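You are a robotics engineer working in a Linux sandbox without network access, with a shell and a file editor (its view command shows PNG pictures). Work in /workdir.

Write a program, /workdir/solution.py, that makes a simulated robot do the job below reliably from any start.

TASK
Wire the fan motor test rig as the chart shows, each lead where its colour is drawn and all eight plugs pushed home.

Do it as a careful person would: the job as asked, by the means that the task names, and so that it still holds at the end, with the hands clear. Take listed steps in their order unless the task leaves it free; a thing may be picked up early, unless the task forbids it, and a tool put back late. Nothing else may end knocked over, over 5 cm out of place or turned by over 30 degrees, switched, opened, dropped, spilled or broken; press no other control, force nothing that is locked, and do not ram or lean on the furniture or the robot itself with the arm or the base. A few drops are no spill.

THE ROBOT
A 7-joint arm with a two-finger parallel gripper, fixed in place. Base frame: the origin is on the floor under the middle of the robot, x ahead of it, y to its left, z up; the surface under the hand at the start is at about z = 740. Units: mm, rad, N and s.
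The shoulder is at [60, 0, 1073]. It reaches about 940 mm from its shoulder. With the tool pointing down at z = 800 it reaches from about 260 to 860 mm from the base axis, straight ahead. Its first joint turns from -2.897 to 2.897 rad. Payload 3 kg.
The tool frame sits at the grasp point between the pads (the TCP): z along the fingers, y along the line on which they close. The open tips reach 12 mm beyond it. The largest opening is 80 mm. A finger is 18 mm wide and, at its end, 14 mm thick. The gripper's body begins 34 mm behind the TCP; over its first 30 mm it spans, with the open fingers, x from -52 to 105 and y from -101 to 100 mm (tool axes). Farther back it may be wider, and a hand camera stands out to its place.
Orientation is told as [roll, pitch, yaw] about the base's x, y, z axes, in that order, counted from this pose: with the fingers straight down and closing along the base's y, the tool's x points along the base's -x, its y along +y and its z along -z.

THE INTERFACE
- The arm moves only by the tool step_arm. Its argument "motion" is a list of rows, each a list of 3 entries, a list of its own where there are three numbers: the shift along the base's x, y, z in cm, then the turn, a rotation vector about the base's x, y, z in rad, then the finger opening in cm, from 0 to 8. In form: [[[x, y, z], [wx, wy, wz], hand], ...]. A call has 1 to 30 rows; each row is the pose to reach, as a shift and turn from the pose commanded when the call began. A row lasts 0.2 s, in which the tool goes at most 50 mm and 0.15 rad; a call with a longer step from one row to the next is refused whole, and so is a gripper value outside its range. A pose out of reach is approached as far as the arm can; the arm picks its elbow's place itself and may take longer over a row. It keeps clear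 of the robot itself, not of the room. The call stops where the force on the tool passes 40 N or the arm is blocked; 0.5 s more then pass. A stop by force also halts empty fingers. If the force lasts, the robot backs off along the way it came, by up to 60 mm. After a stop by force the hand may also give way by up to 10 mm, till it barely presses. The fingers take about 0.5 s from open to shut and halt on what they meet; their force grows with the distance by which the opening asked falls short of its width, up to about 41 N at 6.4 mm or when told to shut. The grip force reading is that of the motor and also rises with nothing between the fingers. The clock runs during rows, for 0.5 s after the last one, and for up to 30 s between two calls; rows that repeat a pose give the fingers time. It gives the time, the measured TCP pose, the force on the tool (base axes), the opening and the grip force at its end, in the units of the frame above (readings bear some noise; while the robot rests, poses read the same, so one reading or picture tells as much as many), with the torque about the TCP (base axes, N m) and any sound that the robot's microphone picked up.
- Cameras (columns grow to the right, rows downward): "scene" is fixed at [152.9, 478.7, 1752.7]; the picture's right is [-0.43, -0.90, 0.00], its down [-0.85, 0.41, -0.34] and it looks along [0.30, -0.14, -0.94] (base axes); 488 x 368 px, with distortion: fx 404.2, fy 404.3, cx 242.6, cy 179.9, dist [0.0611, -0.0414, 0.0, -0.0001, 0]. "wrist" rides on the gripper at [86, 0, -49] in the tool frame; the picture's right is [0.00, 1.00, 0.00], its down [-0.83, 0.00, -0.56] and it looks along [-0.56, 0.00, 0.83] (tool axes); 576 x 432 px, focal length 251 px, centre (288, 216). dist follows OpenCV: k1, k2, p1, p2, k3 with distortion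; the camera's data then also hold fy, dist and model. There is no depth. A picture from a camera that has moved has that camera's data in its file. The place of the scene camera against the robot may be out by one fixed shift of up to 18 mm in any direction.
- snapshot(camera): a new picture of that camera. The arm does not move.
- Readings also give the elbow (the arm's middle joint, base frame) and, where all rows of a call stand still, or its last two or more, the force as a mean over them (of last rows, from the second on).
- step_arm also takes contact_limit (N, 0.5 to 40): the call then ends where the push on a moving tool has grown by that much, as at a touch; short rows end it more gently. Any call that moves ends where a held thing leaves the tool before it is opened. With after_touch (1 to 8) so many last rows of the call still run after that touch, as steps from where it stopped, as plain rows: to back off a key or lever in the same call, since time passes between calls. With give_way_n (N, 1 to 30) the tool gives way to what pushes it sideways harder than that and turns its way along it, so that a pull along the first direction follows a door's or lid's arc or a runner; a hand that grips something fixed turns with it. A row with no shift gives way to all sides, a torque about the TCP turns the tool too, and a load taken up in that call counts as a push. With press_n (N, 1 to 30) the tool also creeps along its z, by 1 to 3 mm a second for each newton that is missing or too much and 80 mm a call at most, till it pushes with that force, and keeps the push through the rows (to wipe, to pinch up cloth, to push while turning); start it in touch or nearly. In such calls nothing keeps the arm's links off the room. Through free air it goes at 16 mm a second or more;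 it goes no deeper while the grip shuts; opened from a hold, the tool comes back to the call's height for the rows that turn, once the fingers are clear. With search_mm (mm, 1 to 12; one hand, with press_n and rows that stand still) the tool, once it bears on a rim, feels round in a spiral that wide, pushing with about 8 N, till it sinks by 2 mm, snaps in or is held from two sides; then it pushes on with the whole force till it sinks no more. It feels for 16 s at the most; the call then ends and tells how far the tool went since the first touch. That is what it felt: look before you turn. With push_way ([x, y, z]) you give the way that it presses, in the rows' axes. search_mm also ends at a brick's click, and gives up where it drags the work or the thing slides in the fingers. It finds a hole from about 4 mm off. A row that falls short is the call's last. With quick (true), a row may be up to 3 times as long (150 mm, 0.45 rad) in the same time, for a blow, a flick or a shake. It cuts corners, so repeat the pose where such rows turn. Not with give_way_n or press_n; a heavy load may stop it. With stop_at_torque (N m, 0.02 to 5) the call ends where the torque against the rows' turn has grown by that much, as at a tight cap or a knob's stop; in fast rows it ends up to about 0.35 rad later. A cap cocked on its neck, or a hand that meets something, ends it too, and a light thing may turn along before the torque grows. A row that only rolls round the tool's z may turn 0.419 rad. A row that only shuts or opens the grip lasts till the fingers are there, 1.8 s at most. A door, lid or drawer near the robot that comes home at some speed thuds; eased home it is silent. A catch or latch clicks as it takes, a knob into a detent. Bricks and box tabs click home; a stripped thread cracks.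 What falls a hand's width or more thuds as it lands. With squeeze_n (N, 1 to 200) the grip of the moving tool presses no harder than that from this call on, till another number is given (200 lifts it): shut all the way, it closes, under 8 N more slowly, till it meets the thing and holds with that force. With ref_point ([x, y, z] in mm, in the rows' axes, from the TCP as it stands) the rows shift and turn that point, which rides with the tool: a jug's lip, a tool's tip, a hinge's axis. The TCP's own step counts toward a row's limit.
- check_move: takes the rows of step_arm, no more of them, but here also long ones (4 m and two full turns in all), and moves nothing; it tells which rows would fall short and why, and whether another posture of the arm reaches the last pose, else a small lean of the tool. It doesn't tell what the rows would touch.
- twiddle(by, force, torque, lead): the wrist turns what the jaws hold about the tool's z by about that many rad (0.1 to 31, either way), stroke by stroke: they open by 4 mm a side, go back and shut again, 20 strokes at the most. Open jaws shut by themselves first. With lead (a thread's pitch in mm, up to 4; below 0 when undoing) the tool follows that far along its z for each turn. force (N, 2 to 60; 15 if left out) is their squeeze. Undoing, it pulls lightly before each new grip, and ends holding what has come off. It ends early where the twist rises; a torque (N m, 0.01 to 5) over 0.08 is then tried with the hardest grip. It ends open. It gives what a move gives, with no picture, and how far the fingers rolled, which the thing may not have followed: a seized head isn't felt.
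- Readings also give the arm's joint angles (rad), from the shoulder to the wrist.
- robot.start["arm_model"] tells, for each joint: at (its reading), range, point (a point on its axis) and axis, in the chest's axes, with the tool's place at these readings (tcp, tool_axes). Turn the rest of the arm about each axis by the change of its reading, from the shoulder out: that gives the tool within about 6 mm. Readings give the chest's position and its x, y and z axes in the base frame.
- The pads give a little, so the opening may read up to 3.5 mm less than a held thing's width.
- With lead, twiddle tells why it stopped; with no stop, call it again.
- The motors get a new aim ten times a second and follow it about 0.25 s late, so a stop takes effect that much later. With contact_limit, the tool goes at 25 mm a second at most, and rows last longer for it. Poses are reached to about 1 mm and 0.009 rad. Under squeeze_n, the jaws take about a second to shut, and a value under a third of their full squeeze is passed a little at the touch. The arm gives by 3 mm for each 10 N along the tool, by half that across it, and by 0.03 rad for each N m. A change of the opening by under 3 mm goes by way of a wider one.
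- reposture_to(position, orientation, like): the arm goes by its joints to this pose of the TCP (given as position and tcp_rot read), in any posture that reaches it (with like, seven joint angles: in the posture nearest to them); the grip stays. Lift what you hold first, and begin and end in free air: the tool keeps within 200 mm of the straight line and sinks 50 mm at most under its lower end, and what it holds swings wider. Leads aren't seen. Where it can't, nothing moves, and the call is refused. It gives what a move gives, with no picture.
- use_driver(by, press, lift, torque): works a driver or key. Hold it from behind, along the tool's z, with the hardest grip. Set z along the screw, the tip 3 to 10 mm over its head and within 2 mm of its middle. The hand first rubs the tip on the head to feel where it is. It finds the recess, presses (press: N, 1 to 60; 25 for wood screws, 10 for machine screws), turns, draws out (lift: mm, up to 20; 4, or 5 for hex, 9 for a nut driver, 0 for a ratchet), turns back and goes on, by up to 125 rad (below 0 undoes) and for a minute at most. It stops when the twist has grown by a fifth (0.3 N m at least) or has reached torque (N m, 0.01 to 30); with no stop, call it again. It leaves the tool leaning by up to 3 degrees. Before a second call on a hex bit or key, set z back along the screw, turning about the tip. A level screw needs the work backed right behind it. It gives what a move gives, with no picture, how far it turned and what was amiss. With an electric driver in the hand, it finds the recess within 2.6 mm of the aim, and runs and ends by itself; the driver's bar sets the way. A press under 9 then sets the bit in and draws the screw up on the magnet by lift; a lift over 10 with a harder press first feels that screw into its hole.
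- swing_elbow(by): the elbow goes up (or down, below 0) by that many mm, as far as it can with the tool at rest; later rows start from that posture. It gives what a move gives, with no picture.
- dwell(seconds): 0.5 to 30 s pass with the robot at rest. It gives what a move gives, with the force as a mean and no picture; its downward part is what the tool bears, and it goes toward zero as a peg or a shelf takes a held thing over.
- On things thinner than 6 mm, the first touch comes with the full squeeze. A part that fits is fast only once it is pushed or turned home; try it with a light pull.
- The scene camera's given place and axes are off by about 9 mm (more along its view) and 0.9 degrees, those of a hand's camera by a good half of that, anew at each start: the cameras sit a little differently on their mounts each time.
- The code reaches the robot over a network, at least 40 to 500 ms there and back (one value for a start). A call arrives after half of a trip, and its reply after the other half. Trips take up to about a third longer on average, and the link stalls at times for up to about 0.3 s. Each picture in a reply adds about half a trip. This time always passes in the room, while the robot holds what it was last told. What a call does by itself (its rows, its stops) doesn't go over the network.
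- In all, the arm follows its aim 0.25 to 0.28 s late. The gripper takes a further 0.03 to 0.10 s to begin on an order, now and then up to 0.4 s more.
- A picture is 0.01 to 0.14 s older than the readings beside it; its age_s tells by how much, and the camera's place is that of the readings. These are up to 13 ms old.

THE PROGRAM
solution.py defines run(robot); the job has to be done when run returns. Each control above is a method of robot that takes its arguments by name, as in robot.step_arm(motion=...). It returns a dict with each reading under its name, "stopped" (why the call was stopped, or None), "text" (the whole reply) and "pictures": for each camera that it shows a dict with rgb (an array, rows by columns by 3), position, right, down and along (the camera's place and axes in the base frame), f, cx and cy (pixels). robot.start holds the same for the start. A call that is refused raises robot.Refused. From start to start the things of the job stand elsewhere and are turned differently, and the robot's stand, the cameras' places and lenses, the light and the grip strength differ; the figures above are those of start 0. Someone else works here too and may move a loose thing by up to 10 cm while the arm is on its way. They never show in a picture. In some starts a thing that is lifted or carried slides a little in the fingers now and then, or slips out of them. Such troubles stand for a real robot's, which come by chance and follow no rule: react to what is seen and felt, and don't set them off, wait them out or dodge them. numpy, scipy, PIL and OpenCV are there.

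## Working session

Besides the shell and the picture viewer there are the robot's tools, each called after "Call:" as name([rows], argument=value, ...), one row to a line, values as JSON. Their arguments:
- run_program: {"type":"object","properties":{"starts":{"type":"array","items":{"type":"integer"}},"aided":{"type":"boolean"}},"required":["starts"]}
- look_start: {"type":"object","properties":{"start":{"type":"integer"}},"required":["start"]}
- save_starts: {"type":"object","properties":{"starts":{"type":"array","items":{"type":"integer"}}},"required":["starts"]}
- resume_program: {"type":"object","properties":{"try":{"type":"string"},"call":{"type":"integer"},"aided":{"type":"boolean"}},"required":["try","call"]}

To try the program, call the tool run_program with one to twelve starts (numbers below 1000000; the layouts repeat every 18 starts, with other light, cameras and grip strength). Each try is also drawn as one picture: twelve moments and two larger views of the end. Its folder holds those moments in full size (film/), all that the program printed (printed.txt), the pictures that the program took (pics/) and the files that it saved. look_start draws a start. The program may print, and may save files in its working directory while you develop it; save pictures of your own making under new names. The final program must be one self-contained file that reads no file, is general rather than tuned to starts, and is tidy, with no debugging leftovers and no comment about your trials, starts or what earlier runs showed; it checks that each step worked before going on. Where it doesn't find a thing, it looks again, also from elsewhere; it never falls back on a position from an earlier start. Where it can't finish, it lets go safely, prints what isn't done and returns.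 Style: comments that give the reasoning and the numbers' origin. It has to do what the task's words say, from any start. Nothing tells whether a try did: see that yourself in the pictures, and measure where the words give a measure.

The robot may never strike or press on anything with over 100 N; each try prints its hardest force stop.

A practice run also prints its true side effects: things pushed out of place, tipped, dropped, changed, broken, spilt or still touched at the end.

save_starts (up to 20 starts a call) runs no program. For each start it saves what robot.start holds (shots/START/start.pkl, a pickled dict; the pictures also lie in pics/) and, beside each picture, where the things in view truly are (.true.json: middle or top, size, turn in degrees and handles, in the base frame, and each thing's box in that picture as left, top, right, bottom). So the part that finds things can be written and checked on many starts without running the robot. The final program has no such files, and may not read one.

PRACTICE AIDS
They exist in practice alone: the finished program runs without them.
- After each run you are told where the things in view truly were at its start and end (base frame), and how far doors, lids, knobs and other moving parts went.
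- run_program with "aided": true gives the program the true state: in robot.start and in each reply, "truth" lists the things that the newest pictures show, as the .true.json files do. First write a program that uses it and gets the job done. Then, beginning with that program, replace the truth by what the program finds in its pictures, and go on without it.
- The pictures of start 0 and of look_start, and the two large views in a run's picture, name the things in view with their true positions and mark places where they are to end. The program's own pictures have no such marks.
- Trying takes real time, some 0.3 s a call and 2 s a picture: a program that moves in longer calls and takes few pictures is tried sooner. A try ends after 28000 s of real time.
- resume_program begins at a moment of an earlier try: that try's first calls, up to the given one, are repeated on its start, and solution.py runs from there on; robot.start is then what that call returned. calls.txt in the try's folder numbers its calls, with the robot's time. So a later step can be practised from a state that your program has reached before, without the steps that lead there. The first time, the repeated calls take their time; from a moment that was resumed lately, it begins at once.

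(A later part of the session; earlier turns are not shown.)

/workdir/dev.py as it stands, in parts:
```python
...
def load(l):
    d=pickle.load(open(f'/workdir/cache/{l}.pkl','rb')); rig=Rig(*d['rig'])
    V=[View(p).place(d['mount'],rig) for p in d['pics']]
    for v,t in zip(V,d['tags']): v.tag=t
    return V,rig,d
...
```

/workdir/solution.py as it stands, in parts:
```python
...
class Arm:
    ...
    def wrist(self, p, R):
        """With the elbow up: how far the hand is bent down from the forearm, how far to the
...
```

```bash
cd /workdir && grep -n "^def \|^class \|^    def " solution.py | cut -c1-110; tail -5 runs/029_start203/calls.txt; ls runs/029_start203/pics | wc -l;  ls runs/029_start203/pics | tail -5
```

```text
32:def unit(v):
42:def turn(vector):
46:def turn_of(matrix):
50:def yawed(angle):
54:def tool_axes(heading, pitch=0.0):
59:class View:
62:    def __init__(self, picture):
75:    def place(self, mount, rig):
84:    def project(self, points):
88:    def depth(self, points):
91:    def rays(self, pixels):
96:    def flatten(self, image, origin, col_step, row_step, size, border=0):
107:def ramp(value, low, high):
125:class Rig:
126:    def __init__(self, x, y, z, heading):
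130:    def to_base(self, points):
134:def rig_colours(rgb):
143:def match_rig(view, centre, reach, headings, cell):
171:def spot_rig(view):
181:def find_mark(view, index, point, reach):
218:def calibrate(views, rig, mount):
261:def ground(points):
268:def cast(view):
282:def hand_mask(view, opening, rim=2.0):
297:def edge_strength(view):
302:def fingertips(views):
315:def caught_side(view, tips):
329:def shade(x, y):
339:def balanced(view, grey):
346:def grown(pixels, size=5):
350:def dark_lines(view):
367:def black_votes(view, surface, x, y, bright, chroma):
403:def packed(image):
408:def unpacked(image):
412:def read_colours(view, opening):
443:def carve(views, low, high):
472:def drawn_box(pixels):
485:def read_chart(view):
524:class Plug:
525:    def __init__(self, colour, centre, R, quality=1.0):
531:    def at(self, *local):
535:    def known(self):
539:    def axis(self):
543:    def stands(self):
548:    def tip(self):
552:    def outlet(self):
556:    def in_hole(self):
561:    def sunk(self):
568:    def holds(self, points, rim):
572:def sample(image, pixels, border=0):
579:def body_edges():
594:def outline(plug, eye):
604:def in_sight(view, points):
611:def find_steps(view, tint, points, out, reach):
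624:def fit_plug(plug, views, belief=np.zeros((6, 6))):
660:def votes_for(views, colour, points):
667:def pin_shows(plug, views):
682:def orient(plug, views):
701:def settled(plug):
712:def spread_directions(count):
718:def frame_along(axis):
723:def find_plugs(colour, points, views):
771:def piece_worth(start, first, end, last):
782:class Cable:
785:    def __init__(self, points, plugs):
806:    def trace(self, start, goal=None):
842:    def one_end(self):
849:    def crowded(self, along):
867:class Arm:
870:    def __init__(self, robot):
875:    def use(self, rig):
880:    def measured(self):
884:    def wrist(self, p, R):
896:    def forearm_roll(self, p, R):
901:    def mid_heading(self, p, R):
905:    def angles(self, p, R):
914:    def upright(self, p, R, at):
919:    def half_rolled(self, p, R):
925:    def strain(self, p, R):
935:    def wound(self):
940:    def steps(self, poses, length, angle, start=None):
952:    def rows(self, poses):
962:    def can(self, poses):
966:    def go(self, *poses, step=45.0, rest=0, **options):
983:    def shift(self, by, **options):
986:    def grip(self, opening):
995:    def width(self):
999:    def force(self):
1002:    def press(self, force, search=None):
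1010:    def picture(self):
1017:    def unwind(self, p):
1030:def lattice(*axes):
1034:def finger_points(opening):
1042:def body_points():
1063:def posed(points, p, R):
1068:class Relief:
1074:    def __init__(self, points=np.zeros((0, 3)), floor=None):
1080:    def cells(self, points):
1084:    def above(self, points, wide=False):
1088:    def brushed(self, points):
1093:    def clearance(self, p, R, opening):
1099:def fixed_relief():
1115:class Scene:
1118:    def __init__(self):
1123:    def update(self, views, low, high):
1139:    def unseen(self, views, y_low, y_high):
1148:    def forget(self, plug):
1152:    def home(self, *sockets):
1155:    def plugs(self, colour):
1158:    def all_plugs(self):
1161:    def covered(self, socket, but=None):
1166:    def taken(self, socket, but=None):
1170:    def buried(self, colour, beads):
1176:    def firm(self, but=None):
1181:    def soft(self, colours=COLOURS):
1199:def make_hold(down, slant, place, lift):
1208:def slant_of(hold):
1212:def make_holds():
1236:def carried(centres, frames, hold):
1241:def cheapest(steps):
1245:def charged(step, charge, **more):
1249:def shuts_in(step, end):
1257:class Planner:
1260:    def __init__(self, arm, scene, wiring, failures, detours):
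1265:    def free_sockets(self, end):
1269:    def anchored(self, end):
1273:    def heading(self, p, R):
1276:    def pose_cost(self, p, R, opening, firm):
1285:    def failed_here(self, p, R):
1292:    def grasp_cost(self, p, R, firm):
1297:    def grasps(self, plug, firm):
1317:    def seats(self, hold, socket, firm, heading):
1332:    def stretches(self, step):
1349:    def twist(self, plug):
1367:    def socket_for(self, end):
1377:    def plug_steps(self, end):
1395:    def detour(self, end):
1399:    def spot_cost(self, spots, end):
1412:    def prospects(self, socket, quarter):
1425:    def berths(self, step):
1462:    def loose_ends(self, colour):
1487:    def fetch(self, end, near=None):
1522:    def pull_out(self, end):
1529:    def with_landing(self, step):
1546:    def reseat(self, end, steps):
1554:    def step_for(self, end, near=None):
1576:    def choose(self, like=None):
1604:class Stuck(Exception):
1608:def raised(p, height):
1612:def between_boxes(point):
1617:def camera_pose(place, heading, pitch):
1622:class Job:
1623:    def __init__(self, robot):
1628:    def planner(self):
1633:    def unrolling(self, p, R):
1641:    def route(self, p, R):
1661:    def travel(self, p, R, **options):
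1671:    def rise(self):
1676:    def clear_away(self):
1683:    def unwind(self):
1692:    def pictures(self, poses):
1705:    def spot(self):
1717:    def locate(self):
1738:    def read_wiring(self):
1747:    def visit(self, stations):
1753:    def survey(self, y_low=-470, y_high=470):
1767:    def look_closely(self, point):
1786:    def sees(self, colour, points):
1794:    def check_hold(self, step):
1819:    def take(self, step, opening, marks):
1840:    def carry(self, *poses, limit=8):
1850:    def carry_to(self, places, way_to):
1861:    def way_out(self):
1870:    def step_aside(self, side):
1878:    def release(self, opening):
1899:    def shed(self, side):
1911:    def lower(self):
1921:    def set_down(self):
1925:    def pick_plug(self, step):
1942:    def lay_plug(self, step):
1957:    def draw_taut(self, anchor):
1968:    def lay_out(self, step):
1971:    def connect(self, step):
1984:    def insert(self, step):
2026:    def turn_to_front(self, plug):
2038:    def sweep(self, p, R):
2050:    def press_home(self, socket):
2078:    def arc_over(self, point):
2089:    def tug(self, step):
2104:    def fetch(self, step):
2115:    def pull_out(self, step):
2123:    def haul(self, step, last_height):
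2159:    def survey_lead(self, colour, *more):
2164:    def search(self):
2175:    def next_step(self):
2193:    def all_home(self):
2200:    def work(self):
2221:    def finish(self):
2230:def run(robot):
2794 5849.4 s step_arm
2795 5849.6 s snapshot
2796 5851.6 s step_arm
2797 5851.7 s snapshot
2798 5870.1 s step_arm
1980
993_wrist.png
995_wrist.json
995_wrist.png
997_wrist.json
997_wrist.png
```

```bash
cd /workdir && sed -n 1596,2240p solution.py
```

```text
PLUG_WIDTHS, CABLE_WIDTHS = (11.5, 20.0), (0.7, 6.0)
FINGERTIP = 12.3                           # beyond the TCP, measured by touching the table
# Where a plug is easily overlooked: in the gaps between the boxes, and beside the outer two.
NOOKS = lattice([0.0], [330, 168, -8, -150, -330], [HALF[2]])
ROUNDS = 7 * len(SOCKET_Y)                 # a plug takes about three steps; this leaves room for mishaps
TABLE_LOW, TABLE_HIGH = np.array([-300.0, -470.0, 2.0]), np.array([150.0, 470.0, 124.0])


class Stuck(Exception):
    """The job can't be carried on."""


def raised(p, height):
    return np.array([p[0], p[1], max(p[2], height)])


def between_boxes(point):
    x, y, z = point
    return BOX_X[0] < x < BOX_X[1] and BOX_Y["meter"][1] < y < BOX_Y["switch"][0] and z < BOX_TOP / 2


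def camera_pose(place, heading, pitch):
    R = tool_axes(np.radians(heading), np.radians(pitch))
    return place - R @ CAMERA_AT, R


class Job:
    def __init__(self, robot):
        self.robot, self.arm, self.scene = robot, Arm(robot), Scene()
        self.wiring, self.views, self.heights, self.tips = {}, {}, {}, (False, False)
        self.failures, self.detours, self.searches = [], Counter(), 0

    def planner(self):
        return Planner(self.arm, self.scene, self.wiring, self.failures, self.detours)

    # ----- getting about

    def unrolling(self, p, R):
        """From a pose with the forearm turned over, the way to an upright hand over the open table."""
        arm = self.arm
        if abs(arm.forearm_roll(p, R)) < 1.6:
            return []
        at, half = np.array([-120, np.clip(p[1], -170, 330), CRUISE + 25]), arm.half_rolled(p, R)
        return [(at, half), (at, arm.upright(at, half, at))]

    def route(self, p, R):
        """The shortest of a few ways to a pose that keeps clear of the wall, the chart and the rig."""
        arm = self.arm

        def room(poses):
            points, axes = (np.array(column) for column in zip(*poses))
            return np.minimum(*FIXED.clearance(points, axes, arm.opening)).min()

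        def inward(q):
            return np.array([min(q[0], -150), np.clip(q[1], -260, 330), max(q[2], CRUISE + 30)])

        leaving, arriving = self.unrolling(arm.p, arm.R), [(p, R)] + self.unrolling(p, R)
        first, last = ([(arm.p, arm.R)] + leaving)[-1], arriving[-1]
        a, b = inward(first[0]), inward(last[0])
        ways = ([], [(a, first[1])], [(b, last[1])], [(a, first[1]), (b, last[1])],
                [(a, arm.upright(*first, a)), (b, arm.upright(*last, b))])
        need = min(20, room([first, last]) - 1)
        way = next((way for way in ways if room(arm.steps(way + [last], 15, 0.1, first)) > need), ways[-1])
        return leaving + way + arriving[::-1]

    def travel(self, p, R, **options):
        """Bring the empty hand to a pose, by way of the cruising height."""
        arm = self.arm
        for _ in range(2):
            self.rise()
            if arm.go(*self.route(raised(p, CRUISE), R), (p, R), **options):
                return True
            self.unwind()
        return False

    def rise(self):
        arm = self.arm
        if arm.p[2] < CRUISE - 25:
            arm.go((raised(arm.p, CRUISE - 15), arm.R))

    def clear_away(self):
        """Lift the empty hand off the rig, and undo what the last step did to the arm's posture."""
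        self.rise()
        self.arm.go(*self.unrolling(self.arm.p, self.arm.R))
        if self.arm.wound:
            self.unwind()

    def unwind(self):
        """Give the arm a fresh posture, away from the rig."""
        arm = self.arm
        self.rise()
        arm.go(*self.route(PARK, arm.upright(arm.p, arm.R, PARK)))
        arm.unwind(PARK)

    # ----- looking

    def pictures(self, poses):
        """Pictures from these poses of the wide open hand, which is freed of any lead that they show on it."""
        self.arm.opening, views = 80.0, []
        for p, R in poses:
            if self.travel(p, R, rest=2):
                view = self.arm.picture()
                side = caught_side(view, self.tips)
                if side:
                    self.shed(side)
                else:
                    views.append(view)
        return views

    def spot(self):
        """Spot the rig in the first pictures, or else in new ones with the hand lifted and turned."""
        arm, pictures = self.arm, self.robot.start["pictures"]
        for heading in (0.8, -0.8, 1.6, None):
            score, rig = max((spot_rig(View(picture)) for picture in pictures.values()), key=lambda found: found[0])
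            if score > 0.25:
                return rig
            if heading is None:
                raise Stuck("the rig was not found")
            arm.go((raised(arm.p, TABLE_Z + 400), tool_axes(heading)), rest=2)
            pictures = {name: self.robot.snapshot(camera=name)["pictures"][name] for name in ("scene", "wrist")}

    def locate(self):
        """Find the rig, then calibrate the hand's camera on it during a first survey."""
        arm = self.arm
        arm.use(self.spot())
        for y in (0, 80, -80):
            above = self.pictures([camera_pose((-250, y, 380), 0, 10)])
            for view in above:
                headings = arm.rig.pose[3] + np.radians(np.arange(-6, 6.1, 0.5))
                arm.use(match_rig(view.place(arm.mount, Rig(0, 0, 0, 0)), arm.rig.t, 60, headings, 2.0)[1])
            self.visit(TOP_ROW + FRONT_ROW)
            aside = self.pictures([camera_pose((-110, 150, 240), 90, 10)])
            self.visit(BACK_ROW)
            rig, mount, agree = calibrate([*above, *aside, *self.views.values()], arm.rig, arm.mount)
            # These views show some 100 marks; a fit to the wrong place agrees with a handful.
            if agree > 50:
                arm.mount, self.tips = mount, fingertips(list(self.views.values()))
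                arm.use(rig)
                self.scene.update([read_colours(view, 80.0) for view in self.views.values()], TABLE_LOW, TABLE_HIGH)
                return
        raise Stuck("the rig's sockets were not made out")

    def read_wiring(self):
        """Read the chart from high enough for the fingers to be out of the way."""
        for (x, z, pitch), y in product([(-200, 430, -20), (-150, 390, -28)], (40, 140, -60)):
            for view in self.pictures([camera_pose((x, y, z), 0, pitch)]):
                self.wiring = read_chart(view) or {}
                if self.wiring:
                    return
        raise Stuck("the chart could not be read")

    def visit(self, stations):
        for station in stations:
            self.views.pop(station, None)
            for view in self.pictures([camera_pose(*station)]):
                self.views[station] = view

    def survey(self, y_low=-470, y_high=470):
        """Look over the table again between these limits."""
        stations = [s for s in TOP_ROW + FRONT_ROW + BACK_ROW if y_low - 130 < s[0][1] < y_high + 130]
        if self.arm.angles(self.arm.p, self.arm.R)[0] > np.pi / 2:
            stations.reverse()
        self.visit(stations)
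        views = [read_colours(self.views[station], 80.0) for station in stations if station in self.views]
        low, high = TABLE_LOW.copy(), TABLE_HIGH.copy()
        low[1], high[1] = max(y_low, low[1]), min(y_high, high[1])
        # Black on black is hard to see, so a finger decides whether a plug has come out.
        if not all([self.press_home(socket) for socket in self.scene.unseen(views, low[1], high[1])]):
            return self.survey()
        self.scene.update(views, low, high)

    def look_closely(self, point):
        """Look at one place from three more sides, the hand standing as near above it as there is room."""
        arm, poses = self.arm, []
        shifts = lattice(np.arange(-120, 1, 15), np.arange(-60, 121, 15), [0])
        for heading in (-60, 15, 95):
            R = np.repeat([tool_axes(np.radians(heading), np.radians(8))], len(shifts), 0)
            p = raised(point + 90 * UP, CRUISE - 10) + shifts + 15 * R[0, :, 0] * [-1, -1, 0]
            cost = (np.linalg.norm(shifts, axis=1) + 1000 * (np.minimum(*FIXED.clearance(p, R, 80.0)) < 15)
                    + 1000 * (arm.strain(p, R) > 0.7))
            if cost.min() < 1000:
                poses.append((p[np.argmin(cost)], R[0]))
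        if arm.angles(arm.p, arm.R)[0] > 1.0:
            poses.reverse()
        views = [read_colours(view, 80.0) for view in self.pictures(poses)]
        views += [view for view in self.views.values() if abs(view.t[1] - point[1]) < 170]
        centre = np.round(point / CELL) * CELL
        self.scene.update(views, np.maximum(centre - [70, 70, 1000], TABLE_LOW),
                          np.minimum(centre + [70, 70, 1000], TABLE_HIGH))

    def sees(self, colour, points):
        """Whether a new picture shows this colour at these points."""
        view = read_colours(self.arm.picture(), self.arm.width)
        # Gloss and shadow hide much of a black lead, so some of the points have to do.
        votes = sample(cv2.dilate(view.votes, np.ones((9, 9), "u1")), view.project(points[None]))[0]
        seen = in_sight(view, points)
        return (votes[seen, COLOURS.index(colour)] > -0.2).sum() >= 0.25 * seen.sum()

    def check_hold(self, step):
        """Whether the plug still shows between the fingers. If it has slid across the camera's
        line of sight, which is all that one picture can tell, the hold is set right."""
        arm = self.arm
        arm.go(rest=2)
        if not PLUG_WIDTHS[0] < arm.width < PLUG_WIDTHS[1]:
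            return False
        view = read_colours(arm.picture(), arm.width)
        view.hand[:], view.floor[:] = False, 0
        R = arm.R @ step.hold[1].T
        centre = arm.p - R @ step.hold[0]
        across = unit(np.cross(arm.R[:, 1], centre - view.t))
        belief = np.diag([10.0] * 3 + [100.0] * 3)
        belief[:3, :3] -= 9.94 * np.outer(across, across)
        # Gloss can fake an edge, so a pose farther off has to fit clearly better.
        plug = max((fit_plug(Plug(step.colour, centre + slid * across, R), [view], belief) for slid in (0, -6, 6)),
                   key=lambda fit: fit.quality - 0.025 * np.linalg.norm(fit.centre - centre))
        if plug.quality > 0.5 and np.linalg.norm(plug.centre - centre) > 2.5:
            centre = plug.centre
            step.hold = ((arm.p - centre) @ R, step.hold[1])
        body = centre + lattice(np.linspace(-12, 10, 5), [-4.5, 4.5], [-4.5, 4.5]) @ R.T
        return COLOURS[np.argmax(sample(view.tint, view.project(body)).mean(0))] == step.colour

    # ----- taking hold and letting go

    def take(self, step, opening, marks):
        """Come down on a grasp, if the marks still show the lead there, and shut the fingers."""
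        arm = self.arm
        arm.opening = opening
        if not self.travel(raised(step.p + 45 * UP, CRUISE), step.R):
            return False
        if not arm.can([(step.p, step.R)]):
            self.unwind()
            if not (self.travel(raised(step.p + 45 * UP, CRUISE), step.R) and arm.can([(step.p, step.R)])):
                return False
        if not (arm.go((step.p + 45 * UP, step.R), step=20, rest=2) and self.sees(step.colour, marks)):
            return False
        if arm.go((step.p + 6 * UP, step.R), contact_limit=6):
            arm.go((step.p, step.R), step=1.5, rest=1, contact_limit=4)
        # A cable under a fingertip stops it 4 mm early, which may still do.
        if np.linalg.norm(arm.p - step.p) > 5:
            self.release(opening)
            return False
        arm.grip(0.0)
        return True

    def carry(self, *poses, limit=8):
        """Move with a lead in the hand. A snag ends the move, and the hand goes back till the pull is gone."""
        arm = self.arm
        way = [(arm.p, arm.R)] + arm.steps(poses, 10, 0.1)
        if arm.go(*poses, step=20, contact_limit=limit):
            return True
        passed = np.argmin([np.linalg.norm(p - arm.p) + 50 * np.linalg.norm(R - arm.R) for p, R in way])
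        arm.go(way[max(passed - 2, 0)], step=10)
        return False

    def carry_to(self, places, way_to):
        """Carry the held plug to the first of these places that the arm can get to."""
        arm = self.arm
        if not self.carry((raised(arm.p, CRUISE - 25), arm.R)):
            return None
        for place in places[:12]:
            way, last = way_to(place)
            if arm.can(way + last):
                return place if self.carry(*way) else None
        return None

    def way_out(self):
        """Poses that take the hand up from a grasp. One that leans far draws back first,
        or a finger would lift the cable that lies across it."""
        arm = self.arm
        back = arm.p - 70 * ramp(-arm.R[2, 2], 0.7, 0.55) * arm.R[:, 2]
        if min(self.scene.firm().clearance(back, arm.R, arm.opening)) < 0:
            back = arm.p
        return arm.steps([(back, arm.R), (raised(back + 30 * UP, CRUISE - 15), arm.R)], 12, 1)

    def step_aside(self, side):
        """Move the finger on this side out from under the cable that hangs on it."""
        arm, firm = self.arm, self.scene.firm()
        line = arm.p + np.outer(np.linspace(0, 35, 4), side * arm.R[:, 1])
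        line[:, 2] += max(3 - min(min(firm.clearance(p, arm.R, arm.opening)) for p in line), 0)
        if line[0, 2] < 2 * CRUISE:
            arm.go((line[0], arm.R), (line[-1], arm.R), contact_limit=5)

    def release(self, opening):
        """Let go and leave. A cable that springs up between the fingers would hang on a pad's
        upper edge, so they open wide as soon as there is room, and a picture checks that they are free."""
        arm, firm = self.arm, self.scene.firm()
        arm.grip(opening)
        for p, R in [(arm.p, arm.R), *self.way_out()]:
            if min(min(firm.clearance(p, R, wide)) for wide in (50, 80)) > 8:
                break
        if np.linalg.norm(p - arm.p) > 1 and not self.carry((p, R), limit=3):
            arm.go((p, R), contact_limit=8)
        arm.grip(80.0)
        for _ in range(3):
            low = arm.p
            free = arm.go(*self.way_out(), rest=1, contact_limit=3)
            pull = np.sign(arm.force @ arm.R[:, 1])
            side = caught_side(arm.picture(), self.tips)
            if free and not side:
                return
            arm.go((low, arm.R), contact_limit=5)
            self.step_aside(side or pull)

    def shed(self, side):
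        """Lay a lead that hangs on the hand on the open table, and get out from under it."""
        arm = self.arm
        over = np.array([BERTH_X, np.clip(arm.p[1], -220, 220), CRUISE])
        # It may hang on the camera too, which is therefore turned away from the table's edge.
        heading = arm.angles(over, arm.upright(arm.p, arm.R, over))[0]
        R = tool_axes(max(heading, 1.4) if heading > -0.5 else min(heading, -1.2))
        self.carry(*self.route(over, R), limit=4)
        self.lower()
        self.step_aside(side)
        self.release(80.0)
< truncated lines 315-351 >
...(berth.p, CRUISE - 30), berth.R) + [(berth.p + 25 * UP, berth.R)], [(berth.p, berth.R)]))
        if not berth:
            self.set_down()
            return False
        if berth.taut:
            self.draw_taut(step.end.other)
            arm.go((berth.p + 25 * UP, berth.R), step=10)
        arm.go((berth.p, berth.R), step=3, contact_limit=3)
        self.release(PLUG_OPENING)
        return True

    def draw_taut(self, anchor):
        """Pull the held plug away from its lead's socket, too lightly to loosen the plug there.
        A cable keeps the hooks that it has been bent into, and this takes them out."""
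        arm, firm = self.arm, self.scene.firm()
        way = arm.steps([(raised(anchor + (LEAD_LENGTH + 50) * unit(arm.p - anchor), arm.p[2]), arm.R)], 10, 1)
        way = list(takewhile(lambda pose: min(firm.clearance(*pose, arm.width)) > 4 and arm.strain(*pose) < 1, way))
        if way:
            arm.go(way[-1], step=2, contact_limit=2.5)

    # ----- the kinds of step

    def lay_out(self, step):
        return self.pick_plug(step) and self.lay_plug(step)

    def connect(self, step):
        if not self.pick_plug(step):
            if step.plug.proud:
                self.press_home(step.socket)
            return False
        if step.plug.proud and self.planner().anchored(step.end):
            if self.carry_to(self.planner().stretches(step), lambda start: (self.route(start.p, start.R), [])):
                self.draw_taut(step.end.other)
        connected = self.insert(step)
        if not self.arm.opening:
            self.lay_plug(step)
        return connected

    def insert(self, step):
        """Carry the held plug to its socket, feel the pin in and push it home."""
        arm, hover = self.arm, (PIN_LENGTH + 28) * UP
        seats = self.planner().seats(step.hold, step.socket, self.scene.firm(), arm.angles(arm.p, arm.R)[0])
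        # Coming from the front keeps the cable from winding round plugs that are in.
        seat = self.carry_to(seats, lambda seat: (
            self.route(seat.p + hover + [-90, 0, 5], seat.R) + [(seat.p + hover, seat.R)], [(seat.p, seat.R)]))
        if not seat:
            return False
        if self.scene.pinched[step.socket] or self.scene.covered(step.socket, but=step.colour):
            self.sweep(seat.p + PIN_LENGTH * UP, seat.R)
        if not self.check_hold(step):
            return False
        # The pads fix the pin across them, so it can only be off along them: turned about
        # the grip, or shifted. The search finds a hole from 4 mm off, so tries are 7 mm apart.
        across = seat.R[:, 1]
        for side in (0, 1, -1):
            frame = turn(side * np.radians(3) * across) @ seat.frame
            tip = SOCKETS[step.socket] + 7 * side * np.cross(across, -UP)
            p, R = carried(tip - (HALF[0] + PIN_LENGTH) * frame[:, 0], frame, step.hold)
            if not (min(FIXED.clearance(p - PIN_LENGTH * UP, R, arm.width)) > 0 and arm.width > PLUG_WIDTHS[0]
                    and self.carry((p + 12 * UP, R))):
                return False
            arm.shift(-20 * UP, step=1.5, contact_limit=2)
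            # A pin that is 5 mm down is in the hole, and may be pushed harder.
            snapped = arm.press(15, search=5) or (5 < p[2] - arm.p[2] < PIN_LENGTH + 5 and arm.press(28))
            arm.press(1)
            sunk = p[2] - arm.p[2]
            # With no snap, a pin that resists a light pull is in all the same.
            if snapped or not arm.go((raised(arm.p, p[2] + 12), arm.R), step=3, contact_limit=5):
                plug = Plug(step.colour, SOCKETS[step.socket] + HALF[0] * UP, seat.frame)
                self.scene.seated[step.socket] = plug
                self.release(arm.width + 10)
                self.clear_away()
                if self.turn_to_front(plug):
                    self.turn_to_front(plug)
                return self.press_home(step.socket) and not plug.proud
            # If the hand went down by more than the pin is long, the plug has tipped in the fingers.
            if sunk > PIN_LENGTH + 3:
                break
        return False

    def turn_to_front(self, plug):
        """Turn a plug in its socket by one stroke, so that its cable keeps off the other sockets."""
        arm, stroke = self.arm, self.planner().twist(plug)
        if not (stroke and self.take(stroke, PLUG_OPENING, plug.at(np.linspace(-15, 0, 6), 0, 0))):
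            return False
        held = PLUG_WIDTHS[0] < arm.width < PLUG_WIDTHS[1]
        if held:
            arm.go((arm.p, stroke.turned), rest=1, stop_at_torque=0.3)
            plug.R = arm.R @ stroke.R.T @ plug.R
        self.release(PLUG_OPENING)
        return held

    def sweep(self, p, R):
        """Brush cables off a socket with the held plug's pin, which is at the socket's mouth in this pose."""
        arm, firm = self.arm, self.scene.firm()
        for stroke in np.array([[0, 20, 0], [0, -20, 0], [20, 0, 0], [-40, 0, 0]]):
            start = p - 7 * unit(stroke)
            if min(min(firm.clearance(q, R, arm.width)) for q in (start, p + stroke / 2, p + stroke)) > 2:
                arm.go((raised(arm.p, p[2] + 22), R), (start + 22 * UP, R), (start + 8 * UP, R), step=10)
                arm.shift(-12 * UP, step=1, contact_limit=2)
                arm.shift(1.5 * UP)
                arm.shift(p - start + stroke, step=2, contact_limit=3)
        arm.go((raised(arm.p, p[2] + 28), R), (p + 28 * UP, R), step=10)

    def press_home(self, socket):
        """Push on a plug's tail with the shut fingers. The height tells whether it stands proud,
        and whether it is in its socket at all, which is the answer."""
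        arm, R = self.arm, tool_axes(0)
        home = SOCKETS[socket] + (2 * HALF[0] + FINGERTIP) * UP
        arm.opening = 0.0
        if self.travel(home + (PIN_LENGTH + 8) * UP, R):
            arm.picture()
            # The arm gives by 3 mm for each 10 N, so 9 mm too deep make about 25 N.
            arm.go((home + 3 * UP, R), step=3, contact_limit=25)
            arm.go((home - 9 * UP, R), step=1, rest=2, contact_limit=25)
            arm.press(4)
            arm.picture()
        height = arm.p[2] - home[2]
        self.rise()
        arm.opening = PLUG_OPENING
        plug = self.scene.seated[socket]
        if not -4 < height < 10:
            self.scene.forget(plug)
            return False
        # A cable under the plug's body keeps it 1.3 to 4 mm up, even if the socket has snapped.
        # The rig's height is only known to about 1 mm, so the plugs are also compared with each other.
        self.heights[socket] = height
        plug.proud = bool(height > min(1.8, np.median(list(self.heights.values())) + 0.85))
        plug.centre, plug.sure = SOCKETS[socket] + (HALF[0] + height * plug.proud) * UP, 1.0
        self.scene.pinched[socket] += plug.proud
        return True

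    def arc_over(self, point):
        """A way up that gets no farther from a point, as far as there is room. A plug that catches
        when it is pulled along the table may still come out upwards."""
        arm, firm = self.arm, self.scene.firm()
        apart = arm.p - point
        angles = np.linspace(np.arcsin(unit(apart)[2]), np.pi / 2, 9)[1:]
        radius, level = np.linalg.norm(apart) - 3, unit(apart * [1, 1, 0])
        arc = [(point + radius * (np.cos(a) * level + np.sin(a) * UP), arm.R) for a in angles]
        arc = [(arm.p, arm.R), *takewhile(lambda pose: min(firm.clearance(*pose, 12.0)) > 4, arc)]
        return arc + [(raised(arc[-1][0], CRUISE - 40), arm.R)]

    def tug(self, step):
        """Draw out a plug that is wedged between two boxes: to the front, and away from the box that
        its cable touches. A pull upwards only wedges it harder; this way it takes 15 to 25 N."""
        arm, end = self.arm, step.end.at
        walls = np.ravel(list(BOX_Y.values()))
        way = unit([-1, np.copysign(0.9, end[1] - walls[np.argmin(np.abs(walls - end[1]))]), 0.5])
        start, slack = unit(arm.p - end), np.linalg.norm(arm.p - end) - 10
        share = np.linspace(0, 1, 25)[:, None]
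        path = end + np.vstack([slack * unit(start + share * (way - start)),
                                (slack + share * max(step.hang + 45 - slack, 45)) * way])
        room = np.minimum(*self.scene.firm().clearance(path, arm.R, 12.0))
        path[:, 2] += ndimage.maximum_filter1d(np.maximum(5 - room, 0), 5)
        # A stop comes 0.27 s late; at 1 mm a row, that adds less than 10 N to a taut cable.
        return room.min() > -BOX_TOP - 50 and arm.go(*[(p, arm.R) for p in path], step=1, contact_limit=25)

    def fetch(self, step):
        arm, beads = self.arm, step.end.cable.beads
        if not self.take(step, CABLE_OPENING, beads[np.linalg.norm(beads - step.at, axis=1) < 15]):
            return False
        if not CABLE_WIDTHS[0] < arm.width < CABLE_WIDTHS[1]:
            self.release(CABLE_OPENING + 5)
            return False
        laid = self.haul(step, 30)
        self.set_down()
        return laid

    def pull_out(self, step):
        if not self.pick_plug(step):
            return False
        laid = self.haul(step, 80)
        step.end = SimpleNamespace(**{**vars(step.end), "plug": step.plug, "at": step.rest, "other": step.spot,
                                      "along": step.end.along + np.inf})
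        return self.lay_plug(step) and laid

    def haul(self, step, last_height):
        """Lift an end out by what the hand holds of its lead, and lower it on to the open table."""
        arm, end = self.arm, step.end

        def within_tether(point):
            """The point, lowered as far as the lead's other end demands, but not among the plugs."""
            spare = max(step.tether ** 2 - ((point - end.other)[:2] ** 2).sum(), 0)
            return np.array([*point[:2], min(point[2], max(end.other[2] + np.sqrt(spare), CRUISE - 30))])

        # The plug comes out best straight upwards, and then hangs clear of the boxes.
        height = step.hang + 2 * HALF[0] + BOX_TOP
        top = np.array([min(end.at[0], max(arm.p[0], 0)), max(end.at[1], min(arm.p[1], -340)), height])
        top = end.other + (top - end.other) * min(1, step.tether / np.linalg.norm(top - end.other))
        top = raised(top, CRUISE - 30)
        if min(FIXED.clearance(top, arm.R, 0.0)) < 15:
            top[:2] = arm.p[:2]
        # A seated plug comes out at 6 to 8 N; the pull only gets harder than that if nothing else helps.
        limit = np.clip(2 * self.detours[step.colour] - 1, 5, 15)
        lifted = (raised(top, arm.p[2] + 20), arm.R)
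        laid = self.carry((raised(arm.p + 12 * UP, 90), arm.R), lifted, limit=limit)
        if not laid and arm.width > CABLE_WIDTHS[0]:
            if step.kind == "fetch" and between_boxes(end.at):
                if not self.tug(step):
                    return False
                laid = self.carry((raised(arm.p + 12 * UP, 90), arm.R), lifted, limit=limit)
            elif arm.p[2] < CRUISE - 40:
                self.carry(*self.arc_over(end.at), (top, arm.R), limit=limit)
        # If the lead goes taut on the way up, it may still slide out towards the front.
        if arm.p[2] > CRUISE - 40 and arm.width > CABLE_WIDTHS[0]:
            R, over = arm.upright(arm.p, arm.R, step.spot), within_tether(step.spot + min(height, arm.p[2]) * UP)
            laid = self.carry(*self.route(over, R), (np.minimum(over, step.spot + (step.hang + 20) * UP), R),
                              (step.rest + last_height * UP, R), limit=limit)
        return laid

    # ----- the job

    def survey_lead(self, colour, *more):
        """Survey the stretch of the table where a lead was last seen, and these y as well."""
        ys = np.r_[self.scene.clouds[colour][:, 1], more]
        self.survey(CELL * (ys.min() // CELL) - 100, CELL * (ys.max() // CELL) + 100)

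    def search(self):
        """With no step in sight, survey the whole table again, and from the second time on look closer too."""
        self.searches += 1
        if self.searches > 4:
            raise Stuck("the remaining plugs were not found, or the fingers can't get at them")
        self.failures.clear()
        self.survey()
        if self.searches > 1:
            for place in [plug.centre for plug in self.scene.loose] + list(NOOKS):
                self.look_closely(place)

    def next_step(self):
        """Choose a step, and look closely at its place. None if the closer look didn't bear it out."""
        rough = self.planner().choose()
        if rough is None:
            self.search()
            return None
        if rough.kind == "pull_out":
            return rough
        self.look_closely(rough.at)
        if not (np.linalg.norm(self.scene.clouds[rough.colour] - rough.at, axis=1) < 10).any():
            self.survey_lead(rough.colour, rough.at[1])
        else:
            step = self.planner().choose(rough)
            if step and np.linalg.norm(step.at - rough.at) < 55:
                return step
        self.failures.append((rough.p, rough.R))
        return None

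    def all_home(self):
        """Once all plugs are in, press each again: later work may have tugged at it."""
        sockets = range(len(SOCKETS))
        if self.scene.home(*sockets) and not all([self.press_home(socket) for socket in sockets]):
            self.survey()
        return self.scene.home(*sockets)

    def work(self):
        self.locate()
        self.read_wiring()
        for _ in range(ROUNDS):
            if self.all_home():
                return
            step = self.next_step()
            if step is None:
                continue
            done, self.searches = getattr(self, step.kind)(step), 0
            if not done or step.kind != "connect":
                self.failures.append((step.p, step.R))
            self.detours[step.colour] = 0 if done and step.kind == "connect" else self.detours[step.colour] + 1
            if not self.arm.opening:
                self.release(PLUG_OPENING)
            y = self.arm.p[1]
            self.clear_away()
            self.survey_lead(step.colour, y)
        if not self.all_home():
            raise Stuck("the attempts are used up")

    def finish(self):
        """Let go of whatever is held, and take the hand away from the rig."""
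        if not self.arm.opening and self.arm.width > CABLE_WIDTHS[0]:
            self.set_down()
        if self.views:
            self.arm.opening = PLUG_OPENING
            self.travel(PARK, tool_axes(0))


def run(robot):
    job = Job(robot)
    try:
        job.work()
        print("All eight plugs are home:", "; ".join(
            f"{colour} from {SOCKET_NAMES[a]} to {SOCKET_NAMES[b]}" for colour, (a, b) in job.wiring.items()))
    except (Stuck, robot.Refused) as reason:
        print(f"Not done, because {reason}. No plug is home in:",
              ", ".join(name for k, name in enumerate(SOCKET_NAMES) if not job.scene.home(k)))
    finally:
        job.finish()
```

View /workdir/runs/029_start210/film.png

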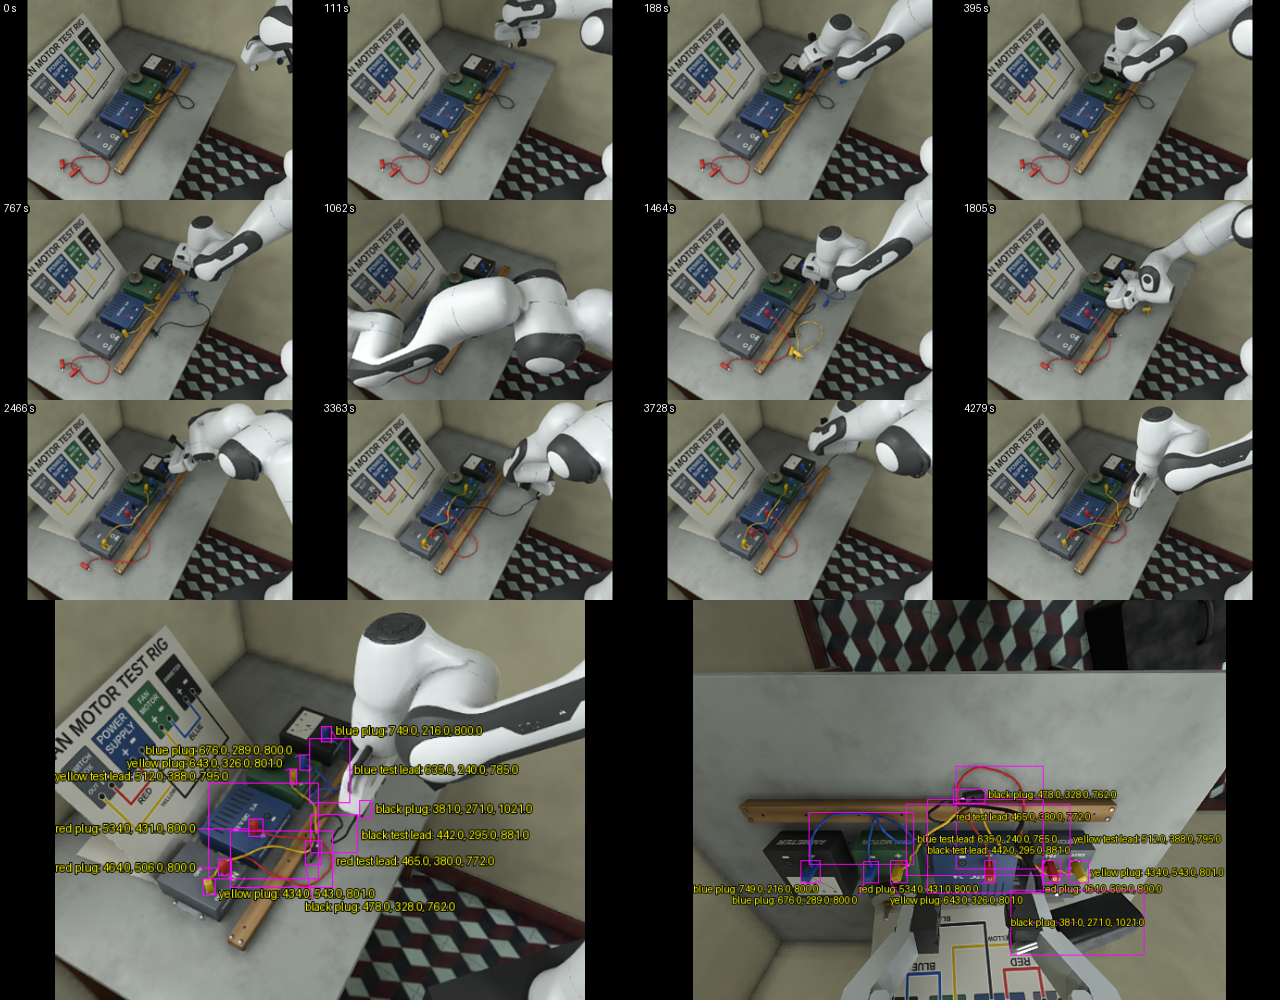

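```bash
cd /workdir && nproc; free -g | head -2; head -12 runs/029_start209/calls.txt; ls runs/029_start209/pics | sed 's/.*_//' | sort | uniq -c; cat runs/029_start209/pics/$(ls runs/029_start209/pics | grep json | sort -n | tail -1) | head -c 900
```

```text
2
               total        used        free      shared  buff/cache   available
Mem:               3           0           3           0           0           3
1 4.4 s step_arm
2 4.6 s snapshot
3 7.7 s step_arm
4 7.9 s snapshot
5 10.2 s step_arm
6 10.5 s snapshot
7 12.8 s step_arm
8 13.1 s snapshot
9 15.4 s step_arm
10 15.7 s snapshot
11 18.0 s step_arm
12 18.3 s snapshot
      1 scene.json
      1 scene.png
   1066 wrist.json
   1066 wrist.png
{"position": [695.0, 139.0, 983.4], "right": [0.0572, -0.9983, -0.0063], "down": [-0.976, -0.0573, 0.2101], "along": [-0.2101, -0.0059, -0.9777], "f": 250.7, "cx": 288.0, "cy": 216.0, "age_s": 0.048}
```

```bash
cd /workdir && sed -n 1908,1948p solution.py; python - <<'E'
import glob,os,time
for s in range(199,211):
    fs=sorted(glob.glob(f'runs/029_start{s}/pics/*wrist.png'),key=lambda f:int(os.path.basename(f).split('_')[0]))
    t=[os.path.getmtime(f) for f in fs]
    print(s,len(fs),os.path.basename(fs[-1]),time.strftime('%H:%M',time.gmtime(t[0])),time.strftime('%H:%M',time.gmtime(t[len(t)//2])),time.strftime('%H:%M',time.gmtime(t[-100])),time.strftime('%H:%M',time.gmtime(t[-1])))
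E
cat > sheet.py <<'E'
import sys,glob,os,json,numpy as np,cv2
s=sys.argv[1]; n=int(sys.argv[2]); zmax=float(sys.argv[3]); off=int(sys.argv[4]) if len(sys.argv)>4 else 0
fs=sorted(glob.glob(f'runs/029_start{s}/pics/*wrist.png'),key=lambda f:int(os.path.basename(f).split('_')[0]))
from collections import Counter
J=[json.load(open(f[:-3]+'json')) for f in fs]
key=[tuple(np.round(np.array(j['position'])/6).astype(int)) for j in J]
c=Counter(key)
sel=[(f,j) for f,j,k in zip(fs,J,key) if j['position'][2]<zmax]
print(len(sel))
sel=sel[len(sel)-n-off:len(sel)-off]
ims=[]
for f,j in sel:
    im=cv2.resize(cv2.imread(f),(320,240),interpolation=cv2.INTER_AREA)
    cv2.putText(im,os.path.basename(f).split('_')[0]+' z%d'%j['position'][2],(2,14),0,0.5,(0,255,255),1)
    ims.append(im)
while len(ims)%6: ims.append(ims[0]*0)
cv2.imwrite(f'sheet_{s}.png',np.vstack([np.hstack(ims[i:i+6]) for i in range(0,len(ims),6)]))
E
for s in 203 205 206 209; do python sheet.py $s 30 945; done
```

```text
        self.step_aside(side)
        self.release(80.0)

    def lower(self):
        """Bring the hand straight down, till what it carries has room to lie or touches something."""
        arm, firm = self.arm, self.scene.firm()
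        room = min(firm.clearance(arm.p, arm.R, max(arm.opening, PLUG_OPENING)))
        low = arm.p - max(min(room - 6, firm.above(arm.p, wide=True) - 25), 0) * UP
        # A cable that goes slack ends the move like a touch does, but doesn't push upwards.
        for _ in range(3):
            if arm.go((low, arm.R), contact_limit=4) or arm.force[2] > 1.5:
                break

    def set_down(self):
        self.lower()
        self.release(PLUG_OPENING)

    def pick_plug(self, step):
        arm = self.arm
        if not self.take(step, PLUG_OPENING, step.plug.at(np.linspace(-10, 14, 7), 0, 0)):
            return False
        # Where the fingers stopped early, they hold the plug higher up.
        short = (arm.p - step.p)[2] * step.R[2] * [1, 0, 1]
        step.hold = (step.hold[0] + step.hold[1] @ short, step.hold[1])
        # A socket lets go at about 8 N.
        limit = 20 if step.plug.in_hole() else 8
        if not (PLUG_WIDTHS[0] < arm.width < PLUG_WIDTHS[1] and self.carry((arm.p + 25 * UP, arm.R), limit=limit)
                and self.check_hold(step)):
            arm.go((step.p + 2 * UP, step.R), contact_limit=4)
            self.release(PLUG_OPENING)
            return False
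        self.scene.forget(step.plug)
        return True

    def lay_plug(self, step):
        """Lay the held plug on the open table and let go of it."""
        arm = self.arm
        berth = arm.width > PLUG_WIDTHS[0] and self.carry_to(self.planner().berths(step), lambda berth: (
            self.route(raised(berth.p, CRUISE - 30), berth.R) + [(berth.p + 25 * UP, berth.R)], [(berth.p, berth.R)]))
        if not berth:
            self.set_down()
199 626 2025_wrist.png 00:00 00:00 00:00 00:00
200 775 2316_wrist.png 00:00 00:00 00:00 00:00
201 509 1579_wrist.png 00:00 00:00 00:00 00:00
202 663 2015_wrist.png 00:00 00:00 00:00 00:00
203 989 2878_wrist.png 00:00 00:00 00:00 00:00
204 489 1546_wrist.png 00:00 00:00 00:00 00:00
205 1166 3588_wrist.png 00:00 00:00 00:00 00:00
206 1163 3373_wrist.png 00:00 00:00 00:00 00:00
207 526 1676_wrist.png 00:00 00:00 00:00 00:00
208 603 1804_wrist.png 00:00 00:00 00:00 00:00
209 1066 3296_wrist.png 00:00 00:00 00:00 00:00
210 658 1966_wrist.png 00:00 00:00 00:00 00:00
252
318
280
236
```

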